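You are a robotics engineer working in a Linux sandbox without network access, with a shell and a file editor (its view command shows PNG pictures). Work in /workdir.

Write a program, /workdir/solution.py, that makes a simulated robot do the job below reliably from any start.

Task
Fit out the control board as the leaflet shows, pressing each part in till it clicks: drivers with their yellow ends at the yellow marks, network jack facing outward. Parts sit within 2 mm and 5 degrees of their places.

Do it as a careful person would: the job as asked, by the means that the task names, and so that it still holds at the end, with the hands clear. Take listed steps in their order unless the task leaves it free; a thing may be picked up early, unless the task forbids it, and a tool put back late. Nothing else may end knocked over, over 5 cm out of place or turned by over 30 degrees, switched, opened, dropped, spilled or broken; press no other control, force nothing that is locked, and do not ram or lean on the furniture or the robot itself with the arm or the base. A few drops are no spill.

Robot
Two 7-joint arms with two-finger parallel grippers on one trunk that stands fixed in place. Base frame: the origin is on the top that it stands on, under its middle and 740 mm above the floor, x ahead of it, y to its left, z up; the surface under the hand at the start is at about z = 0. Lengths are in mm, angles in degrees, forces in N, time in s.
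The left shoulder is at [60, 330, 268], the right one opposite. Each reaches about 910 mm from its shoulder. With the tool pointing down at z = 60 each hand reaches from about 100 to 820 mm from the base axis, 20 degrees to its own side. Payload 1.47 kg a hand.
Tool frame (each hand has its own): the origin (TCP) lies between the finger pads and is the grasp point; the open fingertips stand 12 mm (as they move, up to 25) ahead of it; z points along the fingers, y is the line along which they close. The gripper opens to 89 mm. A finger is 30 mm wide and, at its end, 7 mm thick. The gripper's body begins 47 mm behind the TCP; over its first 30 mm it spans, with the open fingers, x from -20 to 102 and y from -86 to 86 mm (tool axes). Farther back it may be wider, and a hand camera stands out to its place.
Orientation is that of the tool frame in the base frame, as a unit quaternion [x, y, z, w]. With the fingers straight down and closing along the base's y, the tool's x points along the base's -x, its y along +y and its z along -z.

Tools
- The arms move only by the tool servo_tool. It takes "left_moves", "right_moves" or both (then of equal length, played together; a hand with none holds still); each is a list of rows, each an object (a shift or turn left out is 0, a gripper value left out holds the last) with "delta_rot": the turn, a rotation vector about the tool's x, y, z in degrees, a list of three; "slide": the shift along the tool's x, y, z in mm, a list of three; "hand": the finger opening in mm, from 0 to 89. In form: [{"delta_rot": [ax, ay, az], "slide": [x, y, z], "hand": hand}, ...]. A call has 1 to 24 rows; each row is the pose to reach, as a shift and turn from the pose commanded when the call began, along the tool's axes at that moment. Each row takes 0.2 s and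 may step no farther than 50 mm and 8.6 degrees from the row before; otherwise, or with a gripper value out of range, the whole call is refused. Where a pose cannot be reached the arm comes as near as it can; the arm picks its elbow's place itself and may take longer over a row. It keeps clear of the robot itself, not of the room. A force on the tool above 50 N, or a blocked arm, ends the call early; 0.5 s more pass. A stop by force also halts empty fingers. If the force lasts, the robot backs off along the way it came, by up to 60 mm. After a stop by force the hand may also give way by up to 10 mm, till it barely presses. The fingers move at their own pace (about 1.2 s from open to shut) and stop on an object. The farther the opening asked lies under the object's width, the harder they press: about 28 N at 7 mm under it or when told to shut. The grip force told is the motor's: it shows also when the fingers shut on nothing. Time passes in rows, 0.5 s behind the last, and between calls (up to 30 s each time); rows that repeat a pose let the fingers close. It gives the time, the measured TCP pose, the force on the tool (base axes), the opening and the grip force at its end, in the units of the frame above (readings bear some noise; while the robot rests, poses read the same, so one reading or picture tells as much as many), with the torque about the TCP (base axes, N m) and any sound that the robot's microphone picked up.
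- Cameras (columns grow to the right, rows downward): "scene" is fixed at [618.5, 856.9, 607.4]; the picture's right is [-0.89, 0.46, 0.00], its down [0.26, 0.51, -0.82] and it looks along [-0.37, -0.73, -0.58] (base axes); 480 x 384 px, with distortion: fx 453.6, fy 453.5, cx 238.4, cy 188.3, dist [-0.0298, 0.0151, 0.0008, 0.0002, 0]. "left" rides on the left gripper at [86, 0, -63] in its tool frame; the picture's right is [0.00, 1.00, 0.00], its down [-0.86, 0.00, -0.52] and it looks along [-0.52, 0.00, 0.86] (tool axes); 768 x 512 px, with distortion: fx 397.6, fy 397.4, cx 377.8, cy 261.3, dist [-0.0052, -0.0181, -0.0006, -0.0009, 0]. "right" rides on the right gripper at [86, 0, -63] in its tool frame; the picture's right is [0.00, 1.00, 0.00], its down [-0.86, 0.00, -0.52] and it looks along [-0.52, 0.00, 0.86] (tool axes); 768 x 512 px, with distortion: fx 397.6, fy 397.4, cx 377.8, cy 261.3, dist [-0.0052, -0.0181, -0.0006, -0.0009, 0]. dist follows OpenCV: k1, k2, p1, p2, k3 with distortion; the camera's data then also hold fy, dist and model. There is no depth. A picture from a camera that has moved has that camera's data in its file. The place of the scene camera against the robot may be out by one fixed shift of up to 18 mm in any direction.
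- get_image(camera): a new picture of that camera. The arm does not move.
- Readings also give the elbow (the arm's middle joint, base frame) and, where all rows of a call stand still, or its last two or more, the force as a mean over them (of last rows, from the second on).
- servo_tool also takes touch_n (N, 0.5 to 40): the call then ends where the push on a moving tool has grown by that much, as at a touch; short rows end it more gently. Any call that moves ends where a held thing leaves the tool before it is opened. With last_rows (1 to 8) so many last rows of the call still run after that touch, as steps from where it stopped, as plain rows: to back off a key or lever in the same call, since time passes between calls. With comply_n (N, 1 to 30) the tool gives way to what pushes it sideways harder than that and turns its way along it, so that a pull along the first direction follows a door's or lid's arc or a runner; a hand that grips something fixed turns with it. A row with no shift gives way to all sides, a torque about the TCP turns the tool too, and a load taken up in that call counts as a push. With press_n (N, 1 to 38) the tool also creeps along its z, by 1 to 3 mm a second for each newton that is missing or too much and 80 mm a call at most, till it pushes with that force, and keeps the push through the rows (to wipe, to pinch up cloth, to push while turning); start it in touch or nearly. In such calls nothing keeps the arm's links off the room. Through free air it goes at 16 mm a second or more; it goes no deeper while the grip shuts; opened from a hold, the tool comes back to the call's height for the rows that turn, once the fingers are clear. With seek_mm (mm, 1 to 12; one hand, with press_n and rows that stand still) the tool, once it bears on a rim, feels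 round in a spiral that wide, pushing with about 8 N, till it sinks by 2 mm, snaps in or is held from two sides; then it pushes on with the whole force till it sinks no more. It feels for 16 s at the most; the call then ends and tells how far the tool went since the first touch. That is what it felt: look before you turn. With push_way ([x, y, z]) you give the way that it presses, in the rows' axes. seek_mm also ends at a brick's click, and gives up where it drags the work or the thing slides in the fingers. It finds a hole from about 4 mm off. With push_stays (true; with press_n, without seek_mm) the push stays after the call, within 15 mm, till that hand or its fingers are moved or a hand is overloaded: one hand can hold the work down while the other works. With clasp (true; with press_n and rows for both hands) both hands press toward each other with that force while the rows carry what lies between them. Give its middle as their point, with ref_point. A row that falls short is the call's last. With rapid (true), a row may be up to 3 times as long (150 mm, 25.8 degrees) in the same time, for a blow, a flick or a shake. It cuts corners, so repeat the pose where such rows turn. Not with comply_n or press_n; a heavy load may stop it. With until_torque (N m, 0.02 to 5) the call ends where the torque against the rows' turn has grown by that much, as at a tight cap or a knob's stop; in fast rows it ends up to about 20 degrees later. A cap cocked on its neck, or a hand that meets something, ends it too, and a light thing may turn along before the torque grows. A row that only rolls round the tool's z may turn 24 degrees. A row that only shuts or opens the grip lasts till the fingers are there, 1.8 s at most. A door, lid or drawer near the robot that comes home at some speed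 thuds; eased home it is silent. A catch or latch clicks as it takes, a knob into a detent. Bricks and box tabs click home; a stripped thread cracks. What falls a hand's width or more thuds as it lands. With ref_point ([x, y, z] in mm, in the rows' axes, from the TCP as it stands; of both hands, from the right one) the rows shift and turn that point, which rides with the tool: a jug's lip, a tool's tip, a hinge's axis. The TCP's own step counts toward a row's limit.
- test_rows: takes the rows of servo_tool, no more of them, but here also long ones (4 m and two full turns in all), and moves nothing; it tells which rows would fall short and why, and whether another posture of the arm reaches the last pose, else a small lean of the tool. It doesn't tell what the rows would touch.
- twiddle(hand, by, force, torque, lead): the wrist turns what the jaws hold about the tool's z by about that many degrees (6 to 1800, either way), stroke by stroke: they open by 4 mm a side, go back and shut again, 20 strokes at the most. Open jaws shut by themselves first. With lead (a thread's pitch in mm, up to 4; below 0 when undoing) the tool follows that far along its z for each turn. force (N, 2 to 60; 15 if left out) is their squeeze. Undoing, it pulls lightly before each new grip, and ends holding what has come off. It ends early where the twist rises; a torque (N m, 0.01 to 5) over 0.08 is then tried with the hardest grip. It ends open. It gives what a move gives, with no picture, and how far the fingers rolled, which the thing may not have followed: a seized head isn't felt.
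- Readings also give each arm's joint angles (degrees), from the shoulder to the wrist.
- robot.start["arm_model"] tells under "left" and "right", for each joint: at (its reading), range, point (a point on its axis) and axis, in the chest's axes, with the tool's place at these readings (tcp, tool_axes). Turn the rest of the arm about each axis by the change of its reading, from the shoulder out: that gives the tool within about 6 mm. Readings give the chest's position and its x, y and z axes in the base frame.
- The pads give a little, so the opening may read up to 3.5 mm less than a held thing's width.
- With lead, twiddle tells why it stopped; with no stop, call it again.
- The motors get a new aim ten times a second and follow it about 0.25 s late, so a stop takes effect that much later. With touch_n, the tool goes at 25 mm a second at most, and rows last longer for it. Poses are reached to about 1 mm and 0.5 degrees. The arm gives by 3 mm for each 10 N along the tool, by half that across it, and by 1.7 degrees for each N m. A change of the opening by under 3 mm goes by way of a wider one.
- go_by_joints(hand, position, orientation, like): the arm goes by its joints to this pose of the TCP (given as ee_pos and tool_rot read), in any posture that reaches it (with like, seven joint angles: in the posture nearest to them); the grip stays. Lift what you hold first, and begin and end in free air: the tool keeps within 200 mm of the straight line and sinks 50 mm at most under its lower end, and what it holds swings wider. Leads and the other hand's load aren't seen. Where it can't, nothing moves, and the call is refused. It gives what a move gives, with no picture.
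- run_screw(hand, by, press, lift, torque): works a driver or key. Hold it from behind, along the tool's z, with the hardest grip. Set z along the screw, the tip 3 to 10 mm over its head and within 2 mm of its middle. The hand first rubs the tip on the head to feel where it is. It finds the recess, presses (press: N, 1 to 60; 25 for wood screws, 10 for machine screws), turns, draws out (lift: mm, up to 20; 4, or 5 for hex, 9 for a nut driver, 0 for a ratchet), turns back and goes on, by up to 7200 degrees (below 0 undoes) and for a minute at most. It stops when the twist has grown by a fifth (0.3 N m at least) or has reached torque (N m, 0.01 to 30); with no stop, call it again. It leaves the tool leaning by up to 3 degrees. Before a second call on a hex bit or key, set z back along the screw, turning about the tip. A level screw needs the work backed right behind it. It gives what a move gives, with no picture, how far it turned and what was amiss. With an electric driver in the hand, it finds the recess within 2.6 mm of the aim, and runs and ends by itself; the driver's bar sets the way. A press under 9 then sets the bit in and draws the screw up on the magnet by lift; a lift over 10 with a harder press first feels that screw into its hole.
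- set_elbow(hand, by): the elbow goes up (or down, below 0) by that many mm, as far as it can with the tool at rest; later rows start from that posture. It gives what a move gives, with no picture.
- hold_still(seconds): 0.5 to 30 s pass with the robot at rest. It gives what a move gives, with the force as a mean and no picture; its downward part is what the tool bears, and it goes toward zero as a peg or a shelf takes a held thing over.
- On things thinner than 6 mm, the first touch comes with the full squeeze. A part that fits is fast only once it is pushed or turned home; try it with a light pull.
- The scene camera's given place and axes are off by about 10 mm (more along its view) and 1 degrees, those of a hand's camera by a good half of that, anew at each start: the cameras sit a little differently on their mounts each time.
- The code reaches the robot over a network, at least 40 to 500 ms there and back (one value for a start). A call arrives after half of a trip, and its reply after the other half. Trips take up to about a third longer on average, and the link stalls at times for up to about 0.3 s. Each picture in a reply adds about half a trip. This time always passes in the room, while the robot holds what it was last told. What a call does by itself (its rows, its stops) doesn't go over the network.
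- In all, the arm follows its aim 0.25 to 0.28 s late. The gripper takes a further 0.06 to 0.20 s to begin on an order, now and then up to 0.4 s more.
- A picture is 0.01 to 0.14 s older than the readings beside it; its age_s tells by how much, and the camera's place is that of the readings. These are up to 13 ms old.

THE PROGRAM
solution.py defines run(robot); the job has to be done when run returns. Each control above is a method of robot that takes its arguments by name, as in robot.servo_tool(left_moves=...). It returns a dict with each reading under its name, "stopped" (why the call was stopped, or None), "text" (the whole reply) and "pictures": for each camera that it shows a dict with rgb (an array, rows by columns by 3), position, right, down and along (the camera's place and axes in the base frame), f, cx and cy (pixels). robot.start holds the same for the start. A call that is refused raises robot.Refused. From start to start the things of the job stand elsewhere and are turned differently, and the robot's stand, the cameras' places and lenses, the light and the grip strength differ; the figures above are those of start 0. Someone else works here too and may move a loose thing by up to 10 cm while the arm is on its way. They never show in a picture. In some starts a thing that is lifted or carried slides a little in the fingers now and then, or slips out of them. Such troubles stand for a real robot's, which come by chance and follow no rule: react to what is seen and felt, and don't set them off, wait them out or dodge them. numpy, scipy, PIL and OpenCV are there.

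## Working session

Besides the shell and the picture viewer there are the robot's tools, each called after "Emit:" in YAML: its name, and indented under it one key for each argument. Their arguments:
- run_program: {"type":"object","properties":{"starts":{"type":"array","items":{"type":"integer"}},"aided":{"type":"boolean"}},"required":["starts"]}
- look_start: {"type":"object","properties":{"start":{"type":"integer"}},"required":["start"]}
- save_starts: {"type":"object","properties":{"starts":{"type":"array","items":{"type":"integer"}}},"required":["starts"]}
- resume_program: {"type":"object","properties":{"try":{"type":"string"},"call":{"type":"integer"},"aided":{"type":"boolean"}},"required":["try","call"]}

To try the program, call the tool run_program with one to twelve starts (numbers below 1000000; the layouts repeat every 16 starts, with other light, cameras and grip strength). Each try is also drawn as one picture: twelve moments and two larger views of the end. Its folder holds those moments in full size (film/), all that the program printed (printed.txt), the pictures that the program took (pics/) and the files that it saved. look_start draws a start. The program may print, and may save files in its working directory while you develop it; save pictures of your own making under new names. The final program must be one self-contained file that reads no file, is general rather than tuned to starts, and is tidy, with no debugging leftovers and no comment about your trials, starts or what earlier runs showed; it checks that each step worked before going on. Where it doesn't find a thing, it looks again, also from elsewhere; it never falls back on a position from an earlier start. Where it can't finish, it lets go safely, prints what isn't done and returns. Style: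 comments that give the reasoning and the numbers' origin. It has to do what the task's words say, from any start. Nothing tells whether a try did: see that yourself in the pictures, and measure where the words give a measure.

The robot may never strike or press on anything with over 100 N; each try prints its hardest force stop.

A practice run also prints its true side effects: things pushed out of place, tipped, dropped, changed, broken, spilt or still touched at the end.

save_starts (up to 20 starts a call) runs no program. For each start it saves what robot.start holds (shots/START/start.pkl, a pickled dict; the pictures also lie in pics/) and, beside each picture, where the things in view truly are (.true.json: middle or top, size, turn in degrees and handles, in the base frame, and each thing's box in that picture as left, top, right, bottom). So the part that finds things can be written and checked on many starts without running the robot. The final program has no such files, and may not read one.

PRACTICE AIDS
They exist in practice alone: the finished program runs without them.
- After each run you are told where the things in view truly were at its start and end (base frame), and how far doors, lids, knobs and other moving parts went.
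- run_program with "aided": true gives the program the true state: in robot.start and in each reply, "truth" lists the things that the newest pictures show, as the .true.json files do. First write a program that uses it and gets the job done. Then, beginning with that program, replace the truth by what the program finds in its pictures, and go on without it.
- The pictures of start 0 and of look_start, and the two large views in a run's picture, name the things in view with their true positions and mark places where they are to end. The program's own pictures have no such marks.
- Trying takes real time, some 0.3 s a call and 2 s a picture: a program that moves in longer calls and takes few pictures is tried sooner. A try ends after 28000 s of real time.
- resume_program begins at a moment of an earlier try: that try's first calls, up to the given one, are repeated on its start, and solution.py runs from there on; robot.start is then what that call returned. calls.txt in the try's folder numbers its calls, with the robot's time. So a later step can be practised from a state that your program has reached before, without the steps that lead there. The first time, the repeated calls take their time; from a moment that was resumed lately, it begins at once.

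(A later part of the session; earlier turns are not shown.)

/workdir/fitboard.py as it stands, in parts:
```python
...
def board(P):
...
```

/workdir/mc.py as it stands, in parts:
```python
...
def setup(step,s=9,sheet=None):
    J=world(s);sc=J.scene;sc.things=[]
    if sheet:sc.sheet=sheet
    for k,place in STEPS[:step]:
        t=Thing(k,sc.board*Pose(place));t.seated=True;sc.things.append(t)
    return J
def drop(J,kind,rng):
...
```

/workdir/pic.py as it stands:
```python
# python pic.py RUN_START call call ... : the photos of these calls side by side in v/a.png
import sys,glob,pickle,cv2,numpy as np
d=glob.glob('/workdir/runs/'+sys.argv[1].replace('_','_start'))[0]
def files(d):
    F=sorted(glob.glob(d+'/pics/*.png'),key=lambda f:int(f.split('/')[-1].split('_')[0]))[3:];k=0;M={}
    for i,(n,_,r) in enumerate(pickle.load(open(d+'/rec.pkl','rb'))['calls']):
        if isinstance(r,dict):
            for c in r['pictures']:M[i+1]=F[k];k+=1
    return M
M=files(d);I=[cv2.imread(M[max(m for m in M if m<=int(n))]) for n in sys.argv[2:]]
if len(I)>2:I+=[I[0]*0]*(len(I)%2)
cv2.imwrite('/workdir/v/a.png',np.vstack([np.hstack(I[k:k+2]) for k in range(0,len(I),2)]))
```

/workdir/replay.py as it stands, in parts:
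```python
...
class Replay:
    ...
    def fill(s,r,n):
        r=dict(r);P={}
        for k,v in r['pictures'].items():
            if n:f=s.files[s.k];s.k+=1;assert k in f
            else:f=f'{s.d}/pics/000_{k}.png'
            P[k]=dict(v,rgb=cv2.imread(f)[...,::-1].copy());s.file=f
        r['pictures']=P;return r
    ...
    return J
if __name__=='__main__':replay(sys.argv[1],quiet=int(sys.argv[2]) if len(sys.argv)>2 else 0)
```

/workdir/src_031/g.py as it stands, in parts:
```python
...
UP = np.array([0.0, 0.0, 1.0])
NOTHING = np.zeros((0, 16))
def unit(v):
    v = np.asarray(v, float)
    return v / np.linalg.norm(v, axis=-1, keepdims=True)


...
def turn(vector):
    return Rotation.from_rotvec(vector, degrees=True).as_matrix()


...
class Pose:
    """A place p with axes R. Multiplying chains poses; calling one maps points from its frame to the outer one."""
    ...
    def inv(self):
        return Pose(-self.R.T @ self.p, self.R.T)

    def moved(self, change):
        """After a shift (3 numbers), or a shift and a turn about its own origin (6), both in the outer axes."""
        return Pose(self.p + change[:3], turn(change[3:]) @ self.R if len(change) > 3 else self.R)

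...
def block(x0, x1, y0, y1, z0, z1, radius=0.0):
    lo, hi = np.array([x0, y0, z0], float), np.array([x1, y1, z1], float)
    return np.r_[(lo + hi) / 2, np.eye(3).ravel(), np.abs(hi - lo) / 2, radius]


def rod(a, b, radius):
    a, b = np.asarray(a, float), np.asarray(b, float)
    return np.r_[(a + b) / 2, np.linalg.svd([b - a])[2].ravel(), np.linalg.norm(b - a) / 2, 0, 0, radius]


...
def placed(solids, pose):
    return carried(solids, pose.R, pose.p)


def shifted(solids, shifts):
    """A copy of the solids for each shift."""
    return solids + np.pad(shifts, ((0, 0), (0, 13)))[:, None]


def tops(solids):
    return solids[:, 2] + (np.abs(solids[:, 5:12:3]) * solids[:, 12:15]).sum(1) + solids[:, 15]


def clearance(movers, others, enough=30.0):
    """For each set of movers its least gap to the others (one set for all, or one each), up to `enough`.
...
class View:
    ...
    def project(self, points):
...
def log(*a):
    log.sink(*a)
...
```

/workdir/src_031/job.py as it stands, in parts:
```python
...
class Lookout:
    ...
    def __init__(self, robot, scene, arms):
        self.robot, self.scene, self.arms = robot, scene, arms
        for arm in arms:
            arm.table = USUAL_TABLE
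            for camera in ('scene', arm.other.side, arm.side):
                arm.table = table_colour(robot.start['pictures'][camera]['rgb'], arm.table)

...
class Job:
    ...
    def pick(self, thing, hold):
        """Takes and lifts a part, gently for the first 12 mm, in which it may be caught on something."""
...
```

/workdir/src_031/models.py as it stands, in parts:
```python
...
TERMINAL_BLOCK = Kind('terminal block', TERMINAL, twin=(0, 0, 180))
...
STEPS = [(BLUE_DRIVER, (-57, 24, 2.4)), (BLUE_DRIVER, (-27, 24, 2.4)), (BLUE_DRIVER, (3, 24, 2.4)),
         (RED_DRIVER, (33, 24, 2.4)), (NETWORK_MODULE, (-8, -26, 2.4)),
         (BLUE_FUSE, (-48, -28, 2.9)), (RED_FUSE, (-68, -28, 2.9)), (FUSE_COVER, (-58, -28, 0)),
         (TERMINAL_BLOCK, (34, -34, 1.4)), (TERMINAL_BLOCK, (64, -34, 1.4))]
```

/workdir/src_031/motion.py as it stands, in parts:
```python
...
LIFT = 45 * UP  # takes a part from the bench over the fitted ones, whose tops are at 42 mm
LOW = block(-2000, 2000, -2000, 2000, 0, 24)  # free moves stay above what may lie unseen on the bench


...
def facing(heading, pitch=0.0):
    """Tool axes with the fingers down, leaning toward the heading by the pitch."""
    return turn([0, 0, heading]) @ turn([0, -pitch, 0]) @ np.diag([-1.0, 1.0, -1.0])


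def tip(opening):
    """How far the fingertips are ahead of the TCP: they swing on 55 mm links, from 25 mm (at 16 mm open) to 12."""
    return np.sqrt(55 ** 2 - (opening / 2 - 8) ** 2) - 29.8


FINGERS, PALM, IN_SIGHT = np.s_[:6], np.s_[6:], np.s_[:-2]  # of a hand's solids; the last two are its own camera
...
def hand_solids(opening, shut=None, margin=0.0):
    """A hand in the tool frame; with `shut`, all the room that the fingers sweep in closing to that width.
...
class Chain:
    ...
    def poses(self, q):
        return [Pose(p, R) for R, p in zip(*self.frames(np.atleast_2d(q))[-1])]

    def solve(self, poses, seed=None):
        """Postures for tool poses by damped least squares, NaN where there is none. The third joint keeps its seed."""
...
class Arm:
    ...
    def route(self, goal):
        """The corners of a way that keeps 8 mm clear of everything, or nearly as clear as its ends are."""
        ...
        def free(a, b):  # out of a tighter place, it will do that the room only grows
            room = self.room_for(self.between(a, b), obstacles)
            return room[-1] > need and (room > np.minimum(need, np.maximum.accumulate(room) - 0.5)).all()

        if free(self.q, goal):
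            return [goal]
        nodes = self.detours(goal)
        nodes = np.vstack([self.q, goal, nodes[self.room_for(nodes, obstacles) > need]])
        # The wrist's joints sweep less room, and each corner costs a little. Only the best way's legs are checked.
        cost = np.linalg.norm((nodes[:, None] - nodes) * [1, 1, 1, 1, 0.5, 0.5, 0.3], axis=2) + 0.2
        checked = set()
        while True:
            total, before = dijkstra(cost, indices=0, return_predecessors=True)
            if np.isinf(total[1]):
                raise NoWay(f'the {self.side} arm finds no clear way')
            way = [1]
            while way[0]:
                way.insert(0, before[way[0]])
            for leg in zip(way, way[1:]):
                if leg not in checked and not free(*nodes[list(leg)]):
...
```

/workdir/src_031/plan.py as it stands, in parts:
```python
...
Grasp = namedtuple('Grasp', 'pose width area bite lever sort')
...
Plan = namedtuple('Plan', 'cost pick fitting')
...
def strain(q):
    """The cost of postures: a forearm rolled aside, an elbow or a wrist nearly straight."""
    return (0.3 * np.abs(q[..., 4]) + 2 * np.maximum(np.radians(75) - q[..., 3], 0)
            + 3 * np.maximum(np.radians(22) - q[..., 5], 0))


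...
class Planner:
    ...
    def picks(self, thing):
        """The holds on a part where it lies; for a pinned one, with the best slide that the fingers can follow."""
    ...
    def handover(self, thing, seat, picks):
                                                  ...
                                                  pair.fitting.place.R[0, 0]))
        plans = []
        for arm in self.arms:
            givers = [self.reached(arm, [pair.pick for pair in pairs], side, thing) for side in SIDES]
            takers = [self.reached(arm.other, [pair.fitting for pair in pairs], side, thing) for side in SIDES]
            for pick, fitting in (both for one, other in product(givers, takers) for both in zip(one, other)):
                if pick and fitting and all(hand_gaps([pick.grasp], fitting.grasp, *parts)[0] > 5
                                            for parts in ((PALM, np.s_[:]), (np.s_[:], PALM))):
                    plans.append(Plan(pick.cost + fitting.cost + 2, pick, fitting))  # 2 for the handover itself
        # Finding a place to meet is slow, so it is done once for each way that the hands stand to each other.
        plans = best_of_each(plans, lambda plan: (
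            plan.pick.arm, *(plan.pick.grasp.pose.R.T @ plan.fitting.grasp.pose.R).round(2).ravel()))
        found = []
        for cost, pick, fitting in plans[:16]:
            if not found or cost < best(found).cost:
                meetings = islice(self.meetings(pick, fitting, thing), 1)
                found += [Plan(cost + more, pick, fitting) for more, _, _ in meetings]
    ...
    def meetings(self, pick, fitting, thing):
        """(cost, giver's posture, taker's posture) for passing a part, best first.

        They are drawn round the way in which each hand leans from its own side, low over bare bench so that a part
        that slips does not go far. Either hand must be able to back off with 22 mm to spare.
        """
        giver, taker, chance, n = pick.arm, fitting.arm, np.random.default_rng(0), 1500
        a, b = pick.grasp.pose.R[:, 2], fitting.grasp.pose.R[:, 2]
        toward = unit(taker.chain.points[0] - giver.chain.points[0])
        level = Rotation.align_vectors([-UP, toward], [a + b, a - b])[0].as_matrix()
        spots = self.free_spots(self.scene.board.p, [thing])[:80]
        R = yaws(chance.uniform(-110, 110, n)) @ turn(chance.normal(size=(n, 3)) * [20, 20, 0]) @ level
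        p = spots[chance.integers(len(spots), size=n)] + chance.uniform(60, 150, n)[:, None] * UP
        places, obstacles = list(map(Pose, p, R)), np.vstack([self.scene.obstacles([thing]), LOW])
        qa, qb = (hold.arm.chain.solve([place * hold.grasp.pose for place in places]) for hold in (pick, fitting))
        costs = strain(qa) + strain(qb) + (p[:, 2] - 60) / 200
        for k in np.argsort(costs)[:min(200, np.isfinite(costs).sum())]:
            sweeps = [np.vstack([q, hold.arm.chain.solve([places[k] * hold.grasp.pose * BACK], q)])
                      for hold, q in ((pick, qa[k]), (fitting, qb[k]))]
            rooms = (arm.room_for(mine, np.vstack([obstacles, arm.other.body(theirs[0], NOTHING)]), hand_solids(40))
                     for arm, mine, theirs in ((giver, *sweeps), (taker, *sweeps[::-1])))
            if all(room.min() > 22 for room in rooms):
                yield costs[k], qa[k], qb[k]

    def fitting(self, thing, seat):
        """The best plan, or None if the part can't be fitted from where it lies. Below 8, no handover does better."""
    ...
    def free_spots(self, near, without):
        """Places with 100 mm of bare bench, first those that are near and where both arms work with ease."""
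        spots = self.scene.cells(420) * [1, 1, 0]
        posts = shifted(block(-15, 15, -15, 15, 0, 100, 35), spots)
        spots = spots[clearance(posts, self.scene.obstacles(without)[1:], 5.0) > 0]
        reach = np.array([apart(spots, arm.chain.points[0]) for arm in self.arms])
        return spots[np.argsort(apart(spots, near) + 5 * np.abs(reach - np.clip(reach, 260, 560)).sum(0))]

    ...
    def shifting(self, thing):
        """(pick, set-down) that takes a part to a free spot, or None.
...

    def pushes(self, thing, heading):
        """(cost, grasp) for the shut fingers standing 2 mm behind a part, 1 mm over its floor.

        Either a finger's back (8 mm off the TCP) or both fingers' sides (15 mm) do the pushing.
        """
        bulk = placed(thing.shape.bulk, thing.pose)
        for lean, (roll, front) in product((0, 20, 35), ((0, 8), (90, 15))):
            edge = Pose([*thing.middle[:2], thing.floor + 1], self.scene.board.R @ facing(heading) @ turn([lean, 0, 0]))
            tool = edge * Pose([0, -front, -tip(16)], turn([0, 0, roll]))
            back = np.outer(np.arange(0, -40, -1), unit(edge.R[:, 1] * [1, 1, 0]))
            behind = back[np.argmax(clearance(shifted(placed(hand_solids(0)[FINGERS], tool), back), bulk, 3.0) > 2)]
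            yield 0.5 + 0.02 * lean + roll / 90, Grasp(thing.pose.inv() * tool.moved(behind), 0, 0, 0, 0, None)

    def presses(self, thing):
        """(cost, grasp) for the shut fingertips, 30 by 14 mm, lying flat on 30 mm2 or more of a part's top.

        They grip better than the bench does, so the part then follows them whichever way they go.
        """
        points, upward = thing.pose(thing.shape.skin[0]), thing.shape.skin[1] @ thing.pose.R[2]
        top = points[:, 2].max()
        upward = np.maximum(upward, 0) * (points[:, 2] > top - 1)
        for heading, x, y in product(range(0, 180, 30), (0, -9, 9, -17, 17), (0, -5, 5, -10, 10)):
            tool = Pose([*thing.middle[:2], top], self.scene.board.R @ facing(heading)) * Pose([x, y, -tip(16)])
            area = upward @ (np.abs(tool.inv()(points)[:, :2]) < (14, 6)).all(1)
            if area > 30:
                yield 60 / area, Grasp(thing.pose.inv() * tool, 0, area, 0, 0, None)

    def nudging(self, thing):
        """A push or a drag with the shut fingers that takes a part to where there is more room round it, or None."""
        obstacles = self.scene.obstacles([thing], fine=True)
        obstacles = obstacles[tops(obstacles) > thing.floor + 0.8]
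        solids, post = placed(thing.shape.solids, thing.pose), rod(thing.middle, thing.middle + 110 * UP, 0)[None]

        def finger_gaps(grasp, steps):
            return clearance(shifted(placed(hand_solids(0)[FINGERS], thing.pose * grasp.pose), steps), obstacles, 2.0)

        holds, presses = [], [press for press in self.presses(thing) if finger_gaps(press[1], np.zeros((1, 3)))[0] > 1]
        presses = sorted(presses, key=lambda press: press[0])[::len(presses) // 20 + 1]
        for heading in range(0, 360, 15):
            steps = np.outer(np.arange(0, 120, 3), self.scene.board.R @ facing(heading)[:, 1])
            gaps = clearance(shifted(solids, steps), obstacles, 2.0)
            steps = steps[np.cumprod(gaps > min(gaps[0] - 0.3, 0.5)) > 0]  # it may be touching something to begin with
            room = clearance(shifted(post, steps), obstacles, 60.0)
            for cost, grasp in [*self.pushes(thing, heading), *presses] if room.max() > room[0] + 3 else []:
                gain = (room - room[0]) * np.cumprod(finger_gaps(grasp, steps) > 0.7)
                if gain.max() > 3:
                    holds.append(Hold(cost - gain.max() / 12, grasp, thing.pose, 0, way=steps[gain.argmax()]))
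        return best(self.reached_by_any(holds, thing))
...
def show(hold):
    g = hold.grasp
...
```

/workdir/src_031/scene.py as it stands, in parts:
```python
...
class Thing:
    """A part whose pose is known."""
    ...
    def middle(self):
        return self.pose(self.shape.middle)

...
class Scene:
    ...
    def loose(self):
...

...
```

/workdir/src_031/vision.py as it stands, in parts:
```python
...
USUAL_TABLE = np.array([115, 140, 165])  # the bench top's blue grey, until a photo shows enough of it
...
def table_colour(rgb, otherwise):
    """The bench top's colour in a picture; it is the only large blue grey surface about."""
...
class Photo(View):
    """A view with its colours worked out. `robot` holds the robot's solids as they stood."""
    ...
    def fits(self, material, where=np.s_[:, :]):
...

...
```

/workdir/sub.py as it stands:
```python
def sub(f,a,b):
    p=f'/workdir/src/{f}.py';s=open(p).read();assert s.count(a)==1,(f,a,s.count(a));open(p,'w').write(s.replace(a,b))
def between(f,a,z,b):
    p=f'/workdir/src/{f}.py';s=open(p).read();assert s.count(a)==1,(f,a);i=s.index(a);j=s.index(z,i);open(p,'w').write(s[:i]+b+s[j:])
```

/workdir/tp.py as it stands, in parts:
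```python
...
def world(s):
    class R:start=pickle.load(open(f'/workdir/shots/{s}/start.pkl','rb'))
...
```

```bash
cd /workdir && cat > tm.py <<'E'
# offline: where do the hands meet, and how is the part carried before and after
from mc import *
log.sink=lambda *a:0
def cases():
    for s in range(16):
        J=world(s);sc=J.scene
        for k,place in STEPS:
            T=[t for t in sc.loose() if t.kind is k]
            if not T:continue
            seat=sc.board*Pose(place)
            if abs(T[0].pose.R[2,2]-1)>.1:yield 'L%d'%s,J,T[0],seat
            T[0].pose=seat;T[0].seated=True
    for n in range(int(sys.argv[1])):
        rng=np.random.default_rng(n);step=n%10;J=setup(step,[9,5,10,3][n%4]);k,place=STEPS[step]
        while True:
            P=drop(J,k,rng)
            if P.R[2,2]<.5:break
        if n%2:
            spots=J.planner.free_spots(J.scene.board.p,[])[:150];P=P.moved(np.r_[(spots[rng.integers(len(spots))]-P(k.shape.middle))[:2],-P(k.shape.corners)[:,2].min()])
        t=Thing(k,P);J.scene.things.append(t);yield 'D%d'%n,J,t,J.scene.board*Pose(place)
def way(arm,q0,q1,thing,grasp):
    arm.q,arm.load,arm.grasp,arm.opening=q0,thing,grasp,grasp.width;thing.held=True;arm.other.q=arm.other.parking
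    try:
        c=[q0]+arm.route(q1);P=np.array([p.p for a,b in zip(c,c[1:]) for p in arm.chain.poses(np.linspace(a,b,12))])
        return len(c)-1,int(P[:,2].max()),int(np.linalg.norm(np.diff(P,axis=0),axis=1).sum())
    except NoWay:return 9,999,999
    finally:arm.q,arm.load,thing.held=arm.parking,None,False
A=[];t0=time.time()
for name,J,t,seat in cases():
    p=J.planner.fitting(t,seat)
    if not p:print(name,t.kind.name,'none');continue
    if p.pick.arm is p.fitting.arm:continue
    c,qa,qb=next(J.planner.meetings(p.pick,p.fitting,t));g,k=p.pick.arm,p.fitting.arm
    a=way(g,g.chain.solve([(t.pose*p.pick.grasp.pose).moved(LIFT+p.pick.way)],p.pick.q)[0],qa,t,p.pick.grasp)
    b=way(k,qb,k.chain.solve([(p.fitting.place*p.fitting.grasp.pose).moved(LIFT)],p.fitting.q)[0],t,p.fitting.grasp)
    m=g.chain.poses(qa)[0].p;A.append([p.cost,c,*m,*a,*b,strain(qa)+strain(qb),p.pick.cost+p.fitting.cost])
    if len(sys.argv)>2 and max(a[1],b[1])>200:print(name,t.kind.name,g.side,'%.1f %.1f'%(p.cost,c),m.round(),a,b)
A=np.array(A);print(len(A),'mean',A.mean(0).round(1),'x<110:',(A[:,2]<110).sum(),'high:',(np.maximum(A[:,6],A[:,9])>200).sum(),'risky',(A[:,0]>9.5).sum(),'%.0fs'%(time.time()-t0))
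E
timeout 570 python tm.py 40 v
```

```text
L1 blue fuse none
L1 red fuse right 7.8 0.4 [ 75. 136.  79.] (2, 119, 386) (4, 544, 1346)
L2 blue fuse right 7.3 0.4 [ 96. 157.  83.] (1, 82, 335) (3, 220, 487)
L2 red fuse left 10.4 0.4 [ 180. -145.   84.] (9, 999, 999) (2, 129, 591)
L3 red fuse right 7.6 0.4 [ 74. 136.  82.] (1, 81, 285) (3, 545, 1393)
L4 blue fuse none
L6 red fuse none
L10 blue fuse none
L11 red fuse none
L12 blue fuse right 7.6 0.4 [ 10. 116.  80.] (1, 80, 168) (3, 220, 633)
L13 red fuse none
L15 blue fuse right 7.2 0.4 [ 96. 157.  79.] (1, 79, 176) (3, 327, 705)
D0 blue driver left 6.6 0.4 [ 43. 133. 103.] (3, 222, 573) (2, 136, 392)
D1 blue driver left 6.7 0.3 [505. 212.  77.] (3, 408, 996) (1, 100, 175)
D4 network module left 6.2 0.4 [ 214. -120.   97.] (9, 999, 999) (2, 102, 530)
D6 red fuse none
D7 fuse cover left 5.6 1.0 [ 67. 117. 131.] (2, 545, 1561) (2, 140, 385)
D10 blue driver right 6.0 0.5 [ 31. 175.  82.] (2, 124, 441) (2, 545, 1498)
D12 blue driver none
D16 red fuse right 8.5 0.4 [ 77. 143.  83.] (2, 110, 226) (3, 545, 1277)
D18 terminal block left 5.5 0.9 [ 58. 114. 132.] (2, 545, 1234) (2, 137, 307)
D19 terminal block left 5.6 0.6 [-42. 178.  90.] (1, 90, 48) (2, 219, 436)
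D20 blue driver right 5.8 0.4 [ 75. 142.  84.] (2, 118, 331) (3, 545, 1293)
D24 network module right 6.9 0.5 [ 34. 133.  82.] (2, 126, 451) (3, 545, 1349)
D26 red fuse none
D30 blue driver right 6.4 0.9 [ 99. 116. 135.] (2, 157, 487) (3, 545, 1398)
D31 blue driver none
D32 blue driver left 7.3 0.4 [ 41. 131. 101.] (3, 545, 1257) (2, 123, 328)
D33 red driver right 7.0 0.5 [-17. 169.  80.] (1, 94, 519) (3, 223, 549)
D34 network module left 5.4 0.4 [ -3. 177.  76.] (3, 545, 1375) (1, 103, 309)
D36 red fuse none
D37 fuse cover right 6.0 0.4 [120. 140. 105.] (2, 160, 373) (3, 325, 620)
D38 terminal block left 6.3 0.9 [ 59. 112. 129.] (3, 545, 1362) (2, 137, 307)
55 mean [  7.1   0.5 214.  145.1  91.2   1.9 190.7 415.2   1.7 183.2 425.2   0.4   4.6] x<110: 23 high: 22 risky 4 281s/workdir/src/plan.py:245: UserWarning: Optimal rotation is not uniquely or poorly defined for the given sets of vectors.
  level = Rotation.align_vectors([-UP, toward], [a + b, a - b])[0].as_matrix()
```

```bash
cd /workdir && python - <<'E'
from sub import *
sub('motion',"""LOW = block(-2000, 2000, -2000, 2000, 0, 24)  # free moves stay above what may lie unseen on the bench
""","""LOW = block(-2000, 2000, -2000, 2000, 0, 24)  # free moves stay above what may lie unseen on the bench
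""")
sub('motion',"""def tip(opening):""","""def effort(a, b):
    \"\"\"How far two postures are apart, in radians; the wrist's joints sweep less room, and count less.\"\"\"
    return np.linalg.norm((a - b) * [1, 1, 1, 1, 0.5, 0.5, 0.3], axis=-1)


def tip(opening):""")
sub('motion',"""        # The wrist's joints sweep less room, and each corner costs a little. Only the best way's legs are checked.
        cost = np.linalg.norm((nodes[:, None] - nodes) * [1, 1, 1, 1, 0.5, 0.5, 0.3], axis=2) + 0.2
        checked = set()
""","""        # Each corner costs a little too. Only the best way's legs are checked.
        cost, checked = effort(nodes[:, None], nodes) + 0.2, set()
""")
sub('plan',"""        They are drawn round the way in which each hand leans from its own side, low over bare bench so that a part
        that slips does not go far. Either hand must be able to back off with 22 mm to spare.
""","""        They are drawn round the way in which each hand leans from its own side. Low over bare bench and with short
        ways to and fro, a part that slips does not go far. Either hand must be able to back off with 22 mm to spare.
""")
sub('plan',"""        level = Rotation.align_vectors([-UP, toward], [a + b, a - b])[0].as_matrix()
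""","""        down = unit(a + b + 1e-3 * pick.grasp.pose.R[:, 1])  # the hands may point straight at each other
        level = Rotation.align_vectors([-UP, toward], [down, unit(a - b)])[0].as_matrix()
""")
sub('plan',"""        costs = strain(qa) + strain(qb) + (p[:, 2] - 60) / 200
""","""        costs = strain(qa) + strain(qb) + (p[:, 2] - 60) / 200 + 0.6 * (effort(qa, pick.q) + effort(qb, fitting.q))
""")
sub('plan',"""plans.append(Plan(pick.cost + fitting.cost + 2, pick, fitting))  # 2 for the handover itself""","""plans.append(Plan(pick.cost + fitting.cost + 1, pick, fitting))  # 1 for the handover itself""")
E
timeout 570 python tm.py 40 v | grep -v none
```

```text
L14 red fuse right 7.9 1.6 [368.  22. 130.] (1, 130, 189) (2, 235, 414)
D1 blue driver left 7.0 1.6 [357.  43.  94.] (3, 408, 788) (2, 140, 191)
D7 fuse cover left 6.8 2.6 [-35. 117. 101.] (2, 153, 668) (9, 999, 999)
D12 blue driver right 7.5 2.3 [-70. 152. 125.] (9, 999, 999) (2, 166, 482)
D18 terminal block left 6.2 2.5 [ 58. 114. 132.] (2, 545, 1234) (2, 137, 307)
D30 blue driver left 7.4 2.8 [ 56. 114. 132.] (2, 545, 1477) (2, 136, 396)
D38 terminal block left 7.3 2.9 [ 37. 134. 144.] (2, 545, 1323) (2, 142, 331)
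56 mean [  7.4   1.8 299.8 130.7 112.4   1.5 166.5 290.5   1.5 147.1 234.2   0.4   4.6] x<110: 7 high: 7 risky 4 289s
```

```bash
cd /workdir && python - <<'E'
from sub import *
sub('plan',"""chance.uniform(60, 150, n)[:, None] * UP""","""chance.uniform(60, 190, n)[:, None] * UP""")
sub('plan',"""        costs = strain(qa) + strain(qb) + (p[:, 2] - 60) / 200 + 0.6 * (effort(qa, pick.q) + effort(qb, fitting.q))
""","""        costs = (strain(qa) + strain(qb) + 0.6 * (effort(qa, pick.q) + effort(qb, fitting.q)) + (p[:, 2] - 60) / 150
                 + (p[:, 0] < 130))  # between the robot's columns the ways in and out are narrow
""")
sub('plan',"np.random.default_rng(0), 1500","np.random.default_rng(0), 2000")
E
timeout 570 python tm.py 40 v | grep -v none
```

```text
D1 blue driver left 7.0 1.6 [471. 149.  79.] (3, 408, 944) (1, 100, 116)
D19 terminal block right 8.8 3.0 [121. -87. 134.] (9, 999, 999) (1, 150, 293)
D20 blue driver right 6.6 1.9 [435. 120.  89.] (2, 201, 392) (1, 120, 152)
D30 blue driver left 7.9 3.3 [225. 283. 123.] (2, 207, 491) (2, 136, 387)
D35 blue fuse left 8.2 1.9 [250.   2. 125.] (2, 244, 457) (1, 136, 275)
53 mean [  7.6   1.8 324.8 146.9 114.2   1.5 151.9 246.3   1.3 130.8 210.6   0.4   4.7] x<110: 0 high: 5 risky 4 299s
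```

```bash
cd /workdir && grep -n "identify.*terminal\|STRESS" runs/031_start53/log.txt | tail -4 | cut -c1-220; sed -n 49,78p src/g.py; sed -n 212,217p src/g.py; python pic.py 031_53 705 707
```

```text
311:1131.9 #667 identify [236.41 103.45  26.91] terminal block [236.5 101.7  17.5] [-165.8    0.1   -0.2] score 558 area 586 support 0.83
323:1168.4 #692 identify [276.59   3.72  10.69] terminal block [276.4   0.5   0.1] [155.9  -0.    0. ] score 571 area 643 support 0.68
328:1184.8 #700 STRESS drop terminal block [-53.65 -17.22  54.71]
331:1194.5 #707 identify [311.76 175.22  26.38] terminal block [314.9 185.   21.5] [  1.5 -29.1  59.6] score 487 area 703 support 0.79
class Pose:
    """A place p with axes R. Multiplying chains poses; calling one maps points from its frame to the outer one."""

    def __init__(self, p=(0, 0, 0), R=np.eye(3)):
        self.p, self.R = np.array(p, float), np.array(R, float)

    def __mul__(self, other):
        return Pose(self.p + self.R @ other.p, self.R @ other.R)

    def __call__(self, points):
        return np.asarray(points, float) @ self.R.T + self.p

    def inv(self):
        return Pose(-self.R.T @ self.p, self.R.T)

    def moved(self, change):
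        """After a shift (3 numbers), or a shift and a turn about its own origin (6), both in the outer axes."""
        return Pose(self.p + change[:3], turn(change[3:]) @ self.R if len(change) > 3 else self.R)

    def since(self, other):
        """The change that moves the other pose to this one."""
        return np.r_[self.p - other.p, Rotation.from_matrix(self.R @ other.R.T).as_rotvec(degrees=True)]


HALF_TURN = Pose(R=turn([0, 0, 180]))


# Everything is modelled by solids: boxes grown by a radius. A solid is a row of 16 numbers: its middle (3), its axes
# (9), its half sizes (3) and the radius.



def log(*a):
    log.sink(*a)
log.sink=print
Pose.__repr__=lambda self:'%s %s' % (np.round(self.p, 1), np.round(Rotation.from_matrix(self.R).as_euler('ZYX', degrees=True), 1))
```

View /workdir/v/a.png

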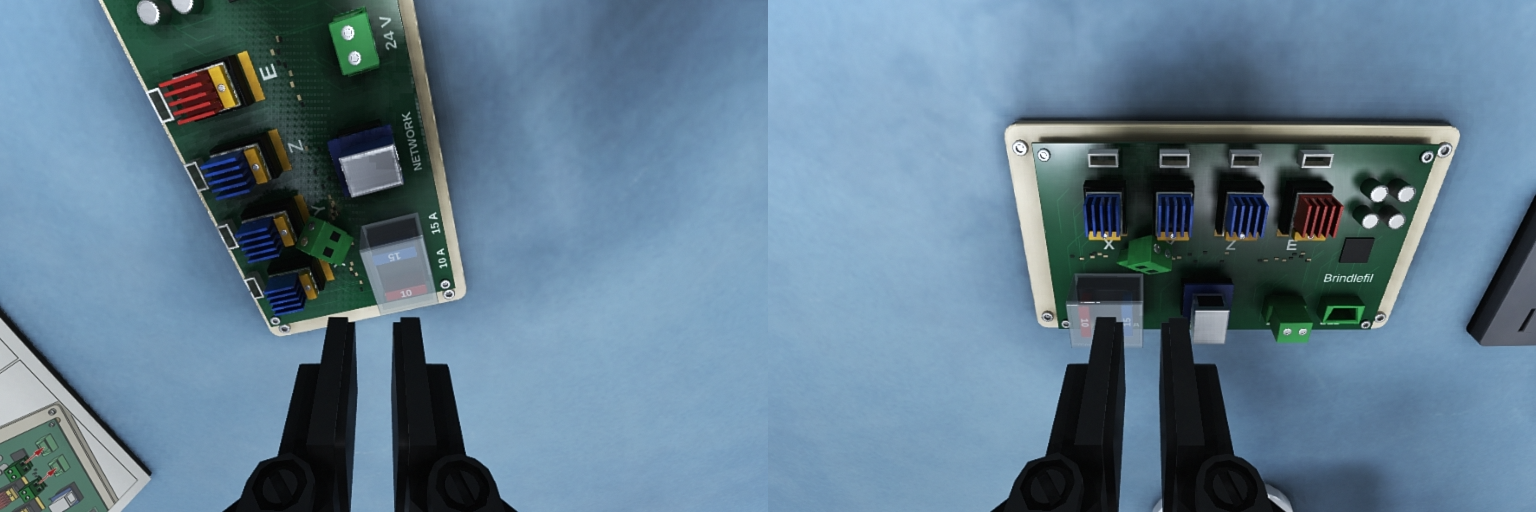

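```bash
cd /workdir && cat > d53.py <<'E'
from mc import *
J=setup(9,5);sc=J.scene
t=Thing(TERMINAL_BLOCK,Pose([314.9,185,21.5],Rotation.from_euler('ZYX',[1.5,-29.1,59.6],degrees=True).as_matrix()));sc.things.append(t)
P=J.planner;print(sc.board.inv()(t.middle),t.floor,t.pose(t.shape.corners)[:,2].max(),len(P.picks(t)))
obstacles=sc.obstacles([t],fine=True);obstacles=obstacles[tops(obstacles)>t.floor+.8];solids=placed(t.shape.solids,t.pose)
post=rod(t.middle,t.middle+110*UP,0)[None]
for heading in range(0,360,15):
    steps=np.outer(np.arange(0,120,3),sc.board.R@facing(heading)[:,1]);gaps=clearance(shifted(solids,steps),obstacles,2.0)
    n=(np.cumprod(gaps>min(gaps[0]-.3,.5))>0).sum();room=clearance(shifted(post,steps),obstacles,60.)
    print(heading,(facing(heading)[:2,1]).round(1),n,gaps[:5].round(1),room[[0,n-1]].round(),[round(clearance(placed(hand_solids(0)[FINGERS],t.pose*g.pose)[None],obstacles,2.)[0],1) for c,g in P.pushes(t,heading)])
E
python d53.py
```

```text
[-39.98   2.11  10.72] 15.209915462226572 39.6782847276999 0
0 [0. 1.] 1 [ 0.3 -1.7 -3.6 -5.2 -6.6] [11. 11.] [-14.6, -11.1, -14.8, -10.5, -14.8, -10.3]
15 [-0.3  1. ] 1 [ 0.3 -1.6 -2.6 -4.2 -4.9] [11. 11.] [-10.6, -8.5, -10.6, -8.6, -10.6, -8.6]
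30 [-0.5  0.9] 1 [ 0.3 -1.1 -1.8 -2.8 -4. ] [11. 11.] [-8.4, -8.6, -7.8, -7.2, -10.0, -7.8]
45 [-0.7  0.7] 1 [ 0.3 -0.3 -1.1 -3.2 -5.3] [11. 11.] [-9.7, -11.2, -7.9, -11.6, -10.3, -12.3]
60 [-0.9  0.5] 2 [ 0.3  0.5 -0.4 -2.5 -4.1] [11. 10.] [-11.0, -11.2, -8.3, -11.6, -10.3, -13.0]
75 [-1.   0.3] 3 [ 0.3  1.2  0.5 -1.5 -2.8] [11.  9.] [-5.2, -3.8, -5.6, -4.3, -6.0, -4.1]
90 [-1.  0.] 4 [ 0.3  1.7  1.7  0.2 -0.8] [11. 10.] [-3.3, -1.1, -4.8, -1.1, -5.2, -1.1]
105 [-1.  -0.3] 7 [0.3 2.  2.  2.  1.8] [11. 12.] [-5.6, -5.7, -6.1, -4.7, -7.0, -6.1]
120 [-0.9 -0.5] 4 [ 0.3  2.   1.9  0.4 -1.1] [11. 12.] [-6.6, -7.8, -7.7, -7.7, -7.6, -7.7]
135 [-0.7 -0.7] 3 [ 0.3  2.   0.6 -1.5 -3.6] [11. 12.] [-9.1, -9.5, -9.9, -8.6, -10.0, -9.2]
150 [-0.5 -0.9] 2 [ 0.3  2.  -0.3 -2.9 -5.5] [11. 14.] [-9.5, -9.5, -11.1, -9.4, -12.5, -9.8]
165 [-0.3 -1. ] 2 [ 0.3  2.  -0.9 -3.8 -6.7] [11. 13.] [-9.5, -8.6, -11.0, -8.6, -13.1, -9.1]
180 [-0. -1.] 2 [ 0.3  1.9 -1.1 -4.1 -7.1] [11. 13.] [-9.0, -7.0, -9.0, -7.0, -9.0, -7.0]
195 [ 0.3 -1. ] 2 [ 0.3  2.  -0.9 -3.8 -5.4] [11. 13.] [-8.5, -8.4, -9.2, -8.0, -10.0, -8.7]
210 [ 0.5 -0.9] 2 [ 0.3  1.2 -0.3 -1.7 -2.5] [11. 13.] [-9.5, -9.3, -7.7, -9.3, -10.3, -9.3]
225 [ 0.7 -0.7] 5 [0.3 0.5 0.7 0.7 0.6] [11. 12.] [-9.5, -9.5, -7.7, -9.0, -10.3, -10.6]
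240 [ 0.9 -0.5] 1 [ 0.3 -0.3  1.1  2.   2. ] [11. 11.] [-9.0, -9.5, -7.7, -7.7, -8.6, -7.7]
255 [ 1.  -0.3] 1 [ 0.3 -1.  -0.3  0.5  1.2] [11. 11.] [-5.6, -5.3, -7.4, -5.6, -7.2, -5.6]
270 [ 1. -0.] 1 [ 0.3 -1.7 -1.9 -1.9 -1.9] [11. 11.] [-5.0, -1.1, -3.8, -1.1, -3.2, -1.1]
285 [1.  0.3] 1 [ 0.3 -2.2 -3.4 -4.2 -4.8] [11. 11.] [-8.5, -6.5, -8.5, -6.5, -8.5, -5.8]
300 [0.9 0.5] 1 [ 0.3 -2.5 -4.7 -5.8 -6.8] [11. 11.] [-14.6, -14.2, -17.6, -14.2, -16.0, -14.2]
315 [0.7 0.7] 1 [ 0.3 -2.4 -5.  -7.  -8.5] [11. 11.] [-14.6, -14.6, -17.7, -20.3, -16.7, -21.0]
330 [0.5 0.9] 1 [ 0.3 -2.2 -4.5 -6.9 -9.2] [11. 11.] [-14.6, -14.6, -17.7, -20.2, -16.7, -21.7]
345 [0.3 1. ] 1 [ 0.3 -1.8 -3.7 -5.6 -7.5] [11. 11.] [-14.6, -14.6, -17.7, -19.2, -16.4, -19.1]
```

```bash
cd /workdir && python - <<'E'
from sub import *
between('plan',"    def pushes(self, thing, heading):","    def presses(self, thing):",'''    def pushes(self, thing, heading):
        """(cost, grasp) for the shut fingers standing 2 mm behind a part.

        Either a finger's back (8 mm off the TCP) or both fingers' sides (15 mm) do the pushing. They reach to 1 mm
        over the part's floor, or to its middle, which may tip it over but needs less room between fitted parts.
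        """
        bulk, heights = placed(thing.shape.bulk, thing.pose), {thing.floor + 1: 0.5}
        if thing.middle[2] > thing.floor + 5:
            heights[thing.middle[2]] = 1.5
        for (height, cost), lean, (roll, front) in product(heights.items(), (0, 20, 35), ((0, 8), (90, 15))):
            edge = Pose([*thing.middle[:2], height], self.scene.board.R @ facing(heading) @ turn([lean, 0, 0]))
            tool = edge * Pose([0, -front, -tip(16)], turn([0, 0, roll]))
            back = np.outer(np.arange(0, -40, -1), unit(edge.R[:, 1] * [1, 1, 0]))
            behind = back[np.argmax(clearance(shifted(placed(hand_solids(0)[FINGERS], tool), back), bulk, 3.0) > 2)]
            yield cost + 0.02 * lean + roll / 90, Grasp(thing.pose.inv() * tool.moved(behind), 0, 0, 0, 0, None)

''')
sub('plan','''    def nudging(self, thing):
        """A push or a drag with the shut fingers that takes a part to where there is more room round it, or None."""
        obstacles = self.scene.obstacles([thing], fine=True)
        obstacles = obstacles[tops(obstacles) > thing.floor + 0.8]
        solids, post = placed(thing.shape.solids, thing.pose), rod(thing.middle, thing.middle + 110 * UP, 0)[None]
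''','''    def nudging(self, thing):
        """A push or a drag with the shut fingers that takes a part to where there is more room round it, or None.

        If the part can't pass as it lies, it will do that the ball inside it can: what meets a corner turns aside.
        """
        ball = block(*thing.middle.repeat(2), thing.shape.bulk[12:15].min())[None]
        return self.best_nudge(thing, placed(thing.shape.solids, thing.pose)) or self.best_nudge(thing, ball)

    def best_nudge(self, thing, solids):
        obstacles = self.scene.obstacles([thing], fine=True)
        obstacles = obstacles[tops(obstacles) > thing.floor + 0.8]
        post = rod(thing.middle, thing.middle + 110 * UP, 0)[None]
''')
E
cat > d53.py <<'E'
from mc import *
J=setup(9,5);sc=J.scene
t=Thing(TERMINAL_BLOCK,Pose([314.9,185,21.5],Rotation.from_euler('ZYX',[1.5,-29.1,59.6],degrees=True).as_matrix()));sc.things.append(t)
t0=time.time();h=J.planner.nudging(t);print(h and show(h),time.time()-t0, h and sc.board.R.T@h.way)
log.sink=lambda *a:0
# leaning parts: a random turn, lowered till it touches
for step in (2,3,4,5,6,7,8,9):
    C=Counter();t0=time.time()
    for n in range(14):
        rng=np.random.default_rng(step*1000+n);J=setup(step,[9,5,10,3][n%4]);sc=J.scene;k,place=STEPS[step];fine=sc.obstacles(fine=True)
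        while True:
            P=Pose(sc.board([*rng.uniform((-80,-40),(80,35)),60]),Rotation.random(1,rng).as_matrix()[0])*Pose(-k.shape.middle)
            g=clearance(shifted(placed(k.shape.solids,P),np.outer(np.arange(0,-70,-.25),UP)),fine,1.);P=P.moved(-.25*UP*(np.argmax(g<.05)-1));t=Thing(k,P)
            if t.floor<17 and clearance(placed(k.shape.solids,P)[None],fine[tops(fine)>19],5.)[0]<1.5:break
        sc.things.append(t);b=sc.board.inv()(t.middle)
        r='ok' if J.planner.shifting(t) else 'nudge' if J.planner.nudging(t) else 'NONE';C[r]+=1
        if r=='NONE':print('  ',step,n,k.name,b.round(),t.pose.R[2].round(1))
    print(step,k.name,dict(C),'%.0fs'%(time.time()-t0),flush=True)
E
timeout 570 python d53.py
```

```text
r c-0.7 w0.0 a0 b0.0 lev0.0 sp0 tilt0 tcp[-7.4 17.6 46. ] q[ 64.  26.   0. 113.  -0.  41.  20.] [68. 68.  0.] 0.2605931758880615 [-96.   0.   0.]
2 blue driver {'ok': 14} 13s
3 red driver {'ok': 12, 'nudge': 2} 14s
4 network module {'ok': 14} 13s
   5 0 blue fuse [-41.  20.  12.] [0.1 0.5 0.8]
   5 3 blue fuse [-27. -25.  11.] [ 0.7  0.5 -0.5]
5 blue fuse {'NONE': 2, 'ok': 10, 'nudge': 2} 11s
   6 6 red fuse [-12.  19.   9.] [-0.  1.  0.]
   6 9 red fuse [ 4. 10. 14.] [-0.4 -0.6 -0.7]
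6 red fuse {'ok': 10, 'NONE': 2, 'nudge': 2} 9s
7 fuse cover {'ok': 14} 26s
8 terminal block {'ok': 10, 'nudge': 4} 14s
   9 6 terminal block [-44.   5.  12.] [ 0.2  0.9 -0.5]
   9 11 terminal block [-31.  -4.  11.] [ 0.3 -0.9 -0.3]
9 terminal block {'ok': 8, 'nudge': 4, 'NONE': 2} 15s
```

```bash
cd /workdir && python - <<'E'
from sub import *
sub('plan','''        for (height, cost), lean, (roll, front) in product(heights.items(), (0, 20, 35), ((0, 8), (90, 15))):
            edge = Pose([*thing.middle[:2], height], self.scene.board.R @ facing(heading) @ turn([lean, 0, 0]))
            tool = edge * Pose([0, -front, -tip(16)], turn([0, 0, roll]))
            back = np.outer(np.arange(0, -40, -1), unit(edge.R[:, 1] * [1, 1, 0]))
            behind = back[np.argmax(clearance(shifted(placed(hand_solids(0)[FINGERS], tool), back), bulk, 3.0) > 2)]
            yield cost + 0.02 * lean + roll / 90, Grasp(thing.pose.inv() * tool.moved(behind), 0, 0, 0, 0, None)
''','''        for height, aside, lean, (roll, front) in product(heights, (0, -4, 4), (0, 20, 35), ((0, 8), (90, 15))):
            edge = Pose([*thing.middle[:2], height], self.scene.board.R @ facing(heading) @ turn([lean, 0, 0]))
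            tool = edge * Pose([aside, -front, -tip(16)], turn([0, 0, roll]))
            back = np.outer(np.arange(0, -40, -1), unit(edge.R[:, 1] * [1, 1, 0]))
            behind = back[np.argmax(clearance(shifted(placed(hand_solids(0)[FINGERS], tool), back), bulk, 3.0) > 2)]
            cost = heights[height] + 0.1 * abs(aside) + 0.02 * lean + roll / 90
            yield cost, Grasp(thing.pose.inv() * tool.moved(behind), 0, 0, 0, 0, None)
''')
E
sed -i 's/for step in (2,3,4,5,6,7,8,9)/for step in (5,6,8,9)/; s/range(14)/range(30)/' d53.py; timeout 570 python d53.py
```

```text
r c-0.7 w0.0 a0 b0.0 lev0.0 sp0 tilt0 tcp[-7.4 17.6 46. ] q[ 64.  26.   0. 113.  -0.  41.  20.] [68. 68.  0.] 0.3671591281890869 [-96.   0.   0.]
   5 0 blue fuse [-41.  20.  12.] [0.1 0.5 0.8]
   5 18 blue fuse [ 20. -17.   6.] [ 0.9 -0.1  0.5]
   5 25 blue fuse [12. 10. 13.] [ 0.5  0.6 -0.7]
5 blue fuse {'NONE': 3, 'ok': 16, 'nudge': 11} 28s
   6 6 red fuse [-12.  19.   9.] [-0.  1.  0.]
   6 9 red fuse [ 4. 10. 14.] [-0.4 -0.6 -0.7]
   6 24 red fuse [-41.  21.  11.] [-0.4  0.3  0.9]
   6 28 red fuse [-13.  24.  11.] [-0.3 -0.7  0.7]
6 red fuse {'ok': 21, 'NONE': 4, 'nudge': 5} 27s
8 terminal block {'ok': 24, 'nudge': 6} 30s
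9 terminal block {'ok': 23, 'nudge': 7} 34s
```

```bash
cd /workdir && cat > d55.py <<'E'
import sys;sys.path[:0]=['/workdir/src','/workdir']
from replay import *
import job,copy
from job import *
sys.path.insert(0,'/workdir')
def photos(run,calls):
    R=Replay('runs/'+run);out={};tab={}
    for i,(n,k,r) in enumerate(R.calls):
        if isinstance(r,dict) and r['pictures']:
            if i+1 in calls or calls=='all':
                r=R.fill(r,i+1);(side,p),=r['pictures'].items();out[i+1]=(side,p,r.get('truth'))
            else:R.k+=len(r['pictures'])
    return out
if __name__=='__main__':
  P=photos('031_start55',[339,341,370,373,375,377]);ims=[]
  for n,(side,p,T) in P.items():
    table=table_colour(p['rgb'],USUAL_TABLE);ph=Photo(p,Pose(),table,NOTHING)
    t=[t for t in T if 'cover' in t['name']][0];c=ph.project(np.array(t['centre'],float)).astype(int)
    s=np.s_[c[1]-80:c[1]+80,c[0]-80:c[0]+80]
    r,g,b=cv2.split(cv2.GaussianBlur(ph.tones,(0,0),1.5)/ph.table+.03);tot=r+g+b;a,bb=(r-g)/tot,(b-g)/tot
    print(n,table.round(),'cover',np.median(a[c[1]-15:c[1]+15,c[0]-15:c[0]+15]).round(3),np.median(bb[c[1]-15:c[1]+15,c[0]-15:c[0]+15]).round(3),'around',np.median(a[s]).round(3),np.median(bb[s]).round(3))
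    g3=lambda x:np.uint8(np.clip(x,0,1)*255)[...,None].repeat(3,2)
    ims.append(np.vstack([ph.rgb[s][...,::-1],g3(ph.fits(SMOKE)[s]),g3(ph.fits(TABLE)[s]),g3((a-bb)[s]*8+.5)]))
  cv2.imwrite('v/a.png',cv2.resize(np.hstack(ims),None,fx=1.3,fy=1.3))
E
python d55.py
```

```text
339 [121. 145. 164.] cover 0.023 -0.014 around -0.003 0.0
341 [106. 127. 144.] cover 0.022 -0.014 around 0.004 -0.003
370 [117. 144. 160.] cover 0.029 -0.018 around -0.005 0.0
373 [124. 151. 166.] cover 0.016 -0.011 around -0.001 -0.003
375 [129. 157. 173.] cover 0.018 -0.012 around -0.0 -0.003
377 [119. 146. 162.] cover 0.03 -0.019 around -0.001 0.0
```

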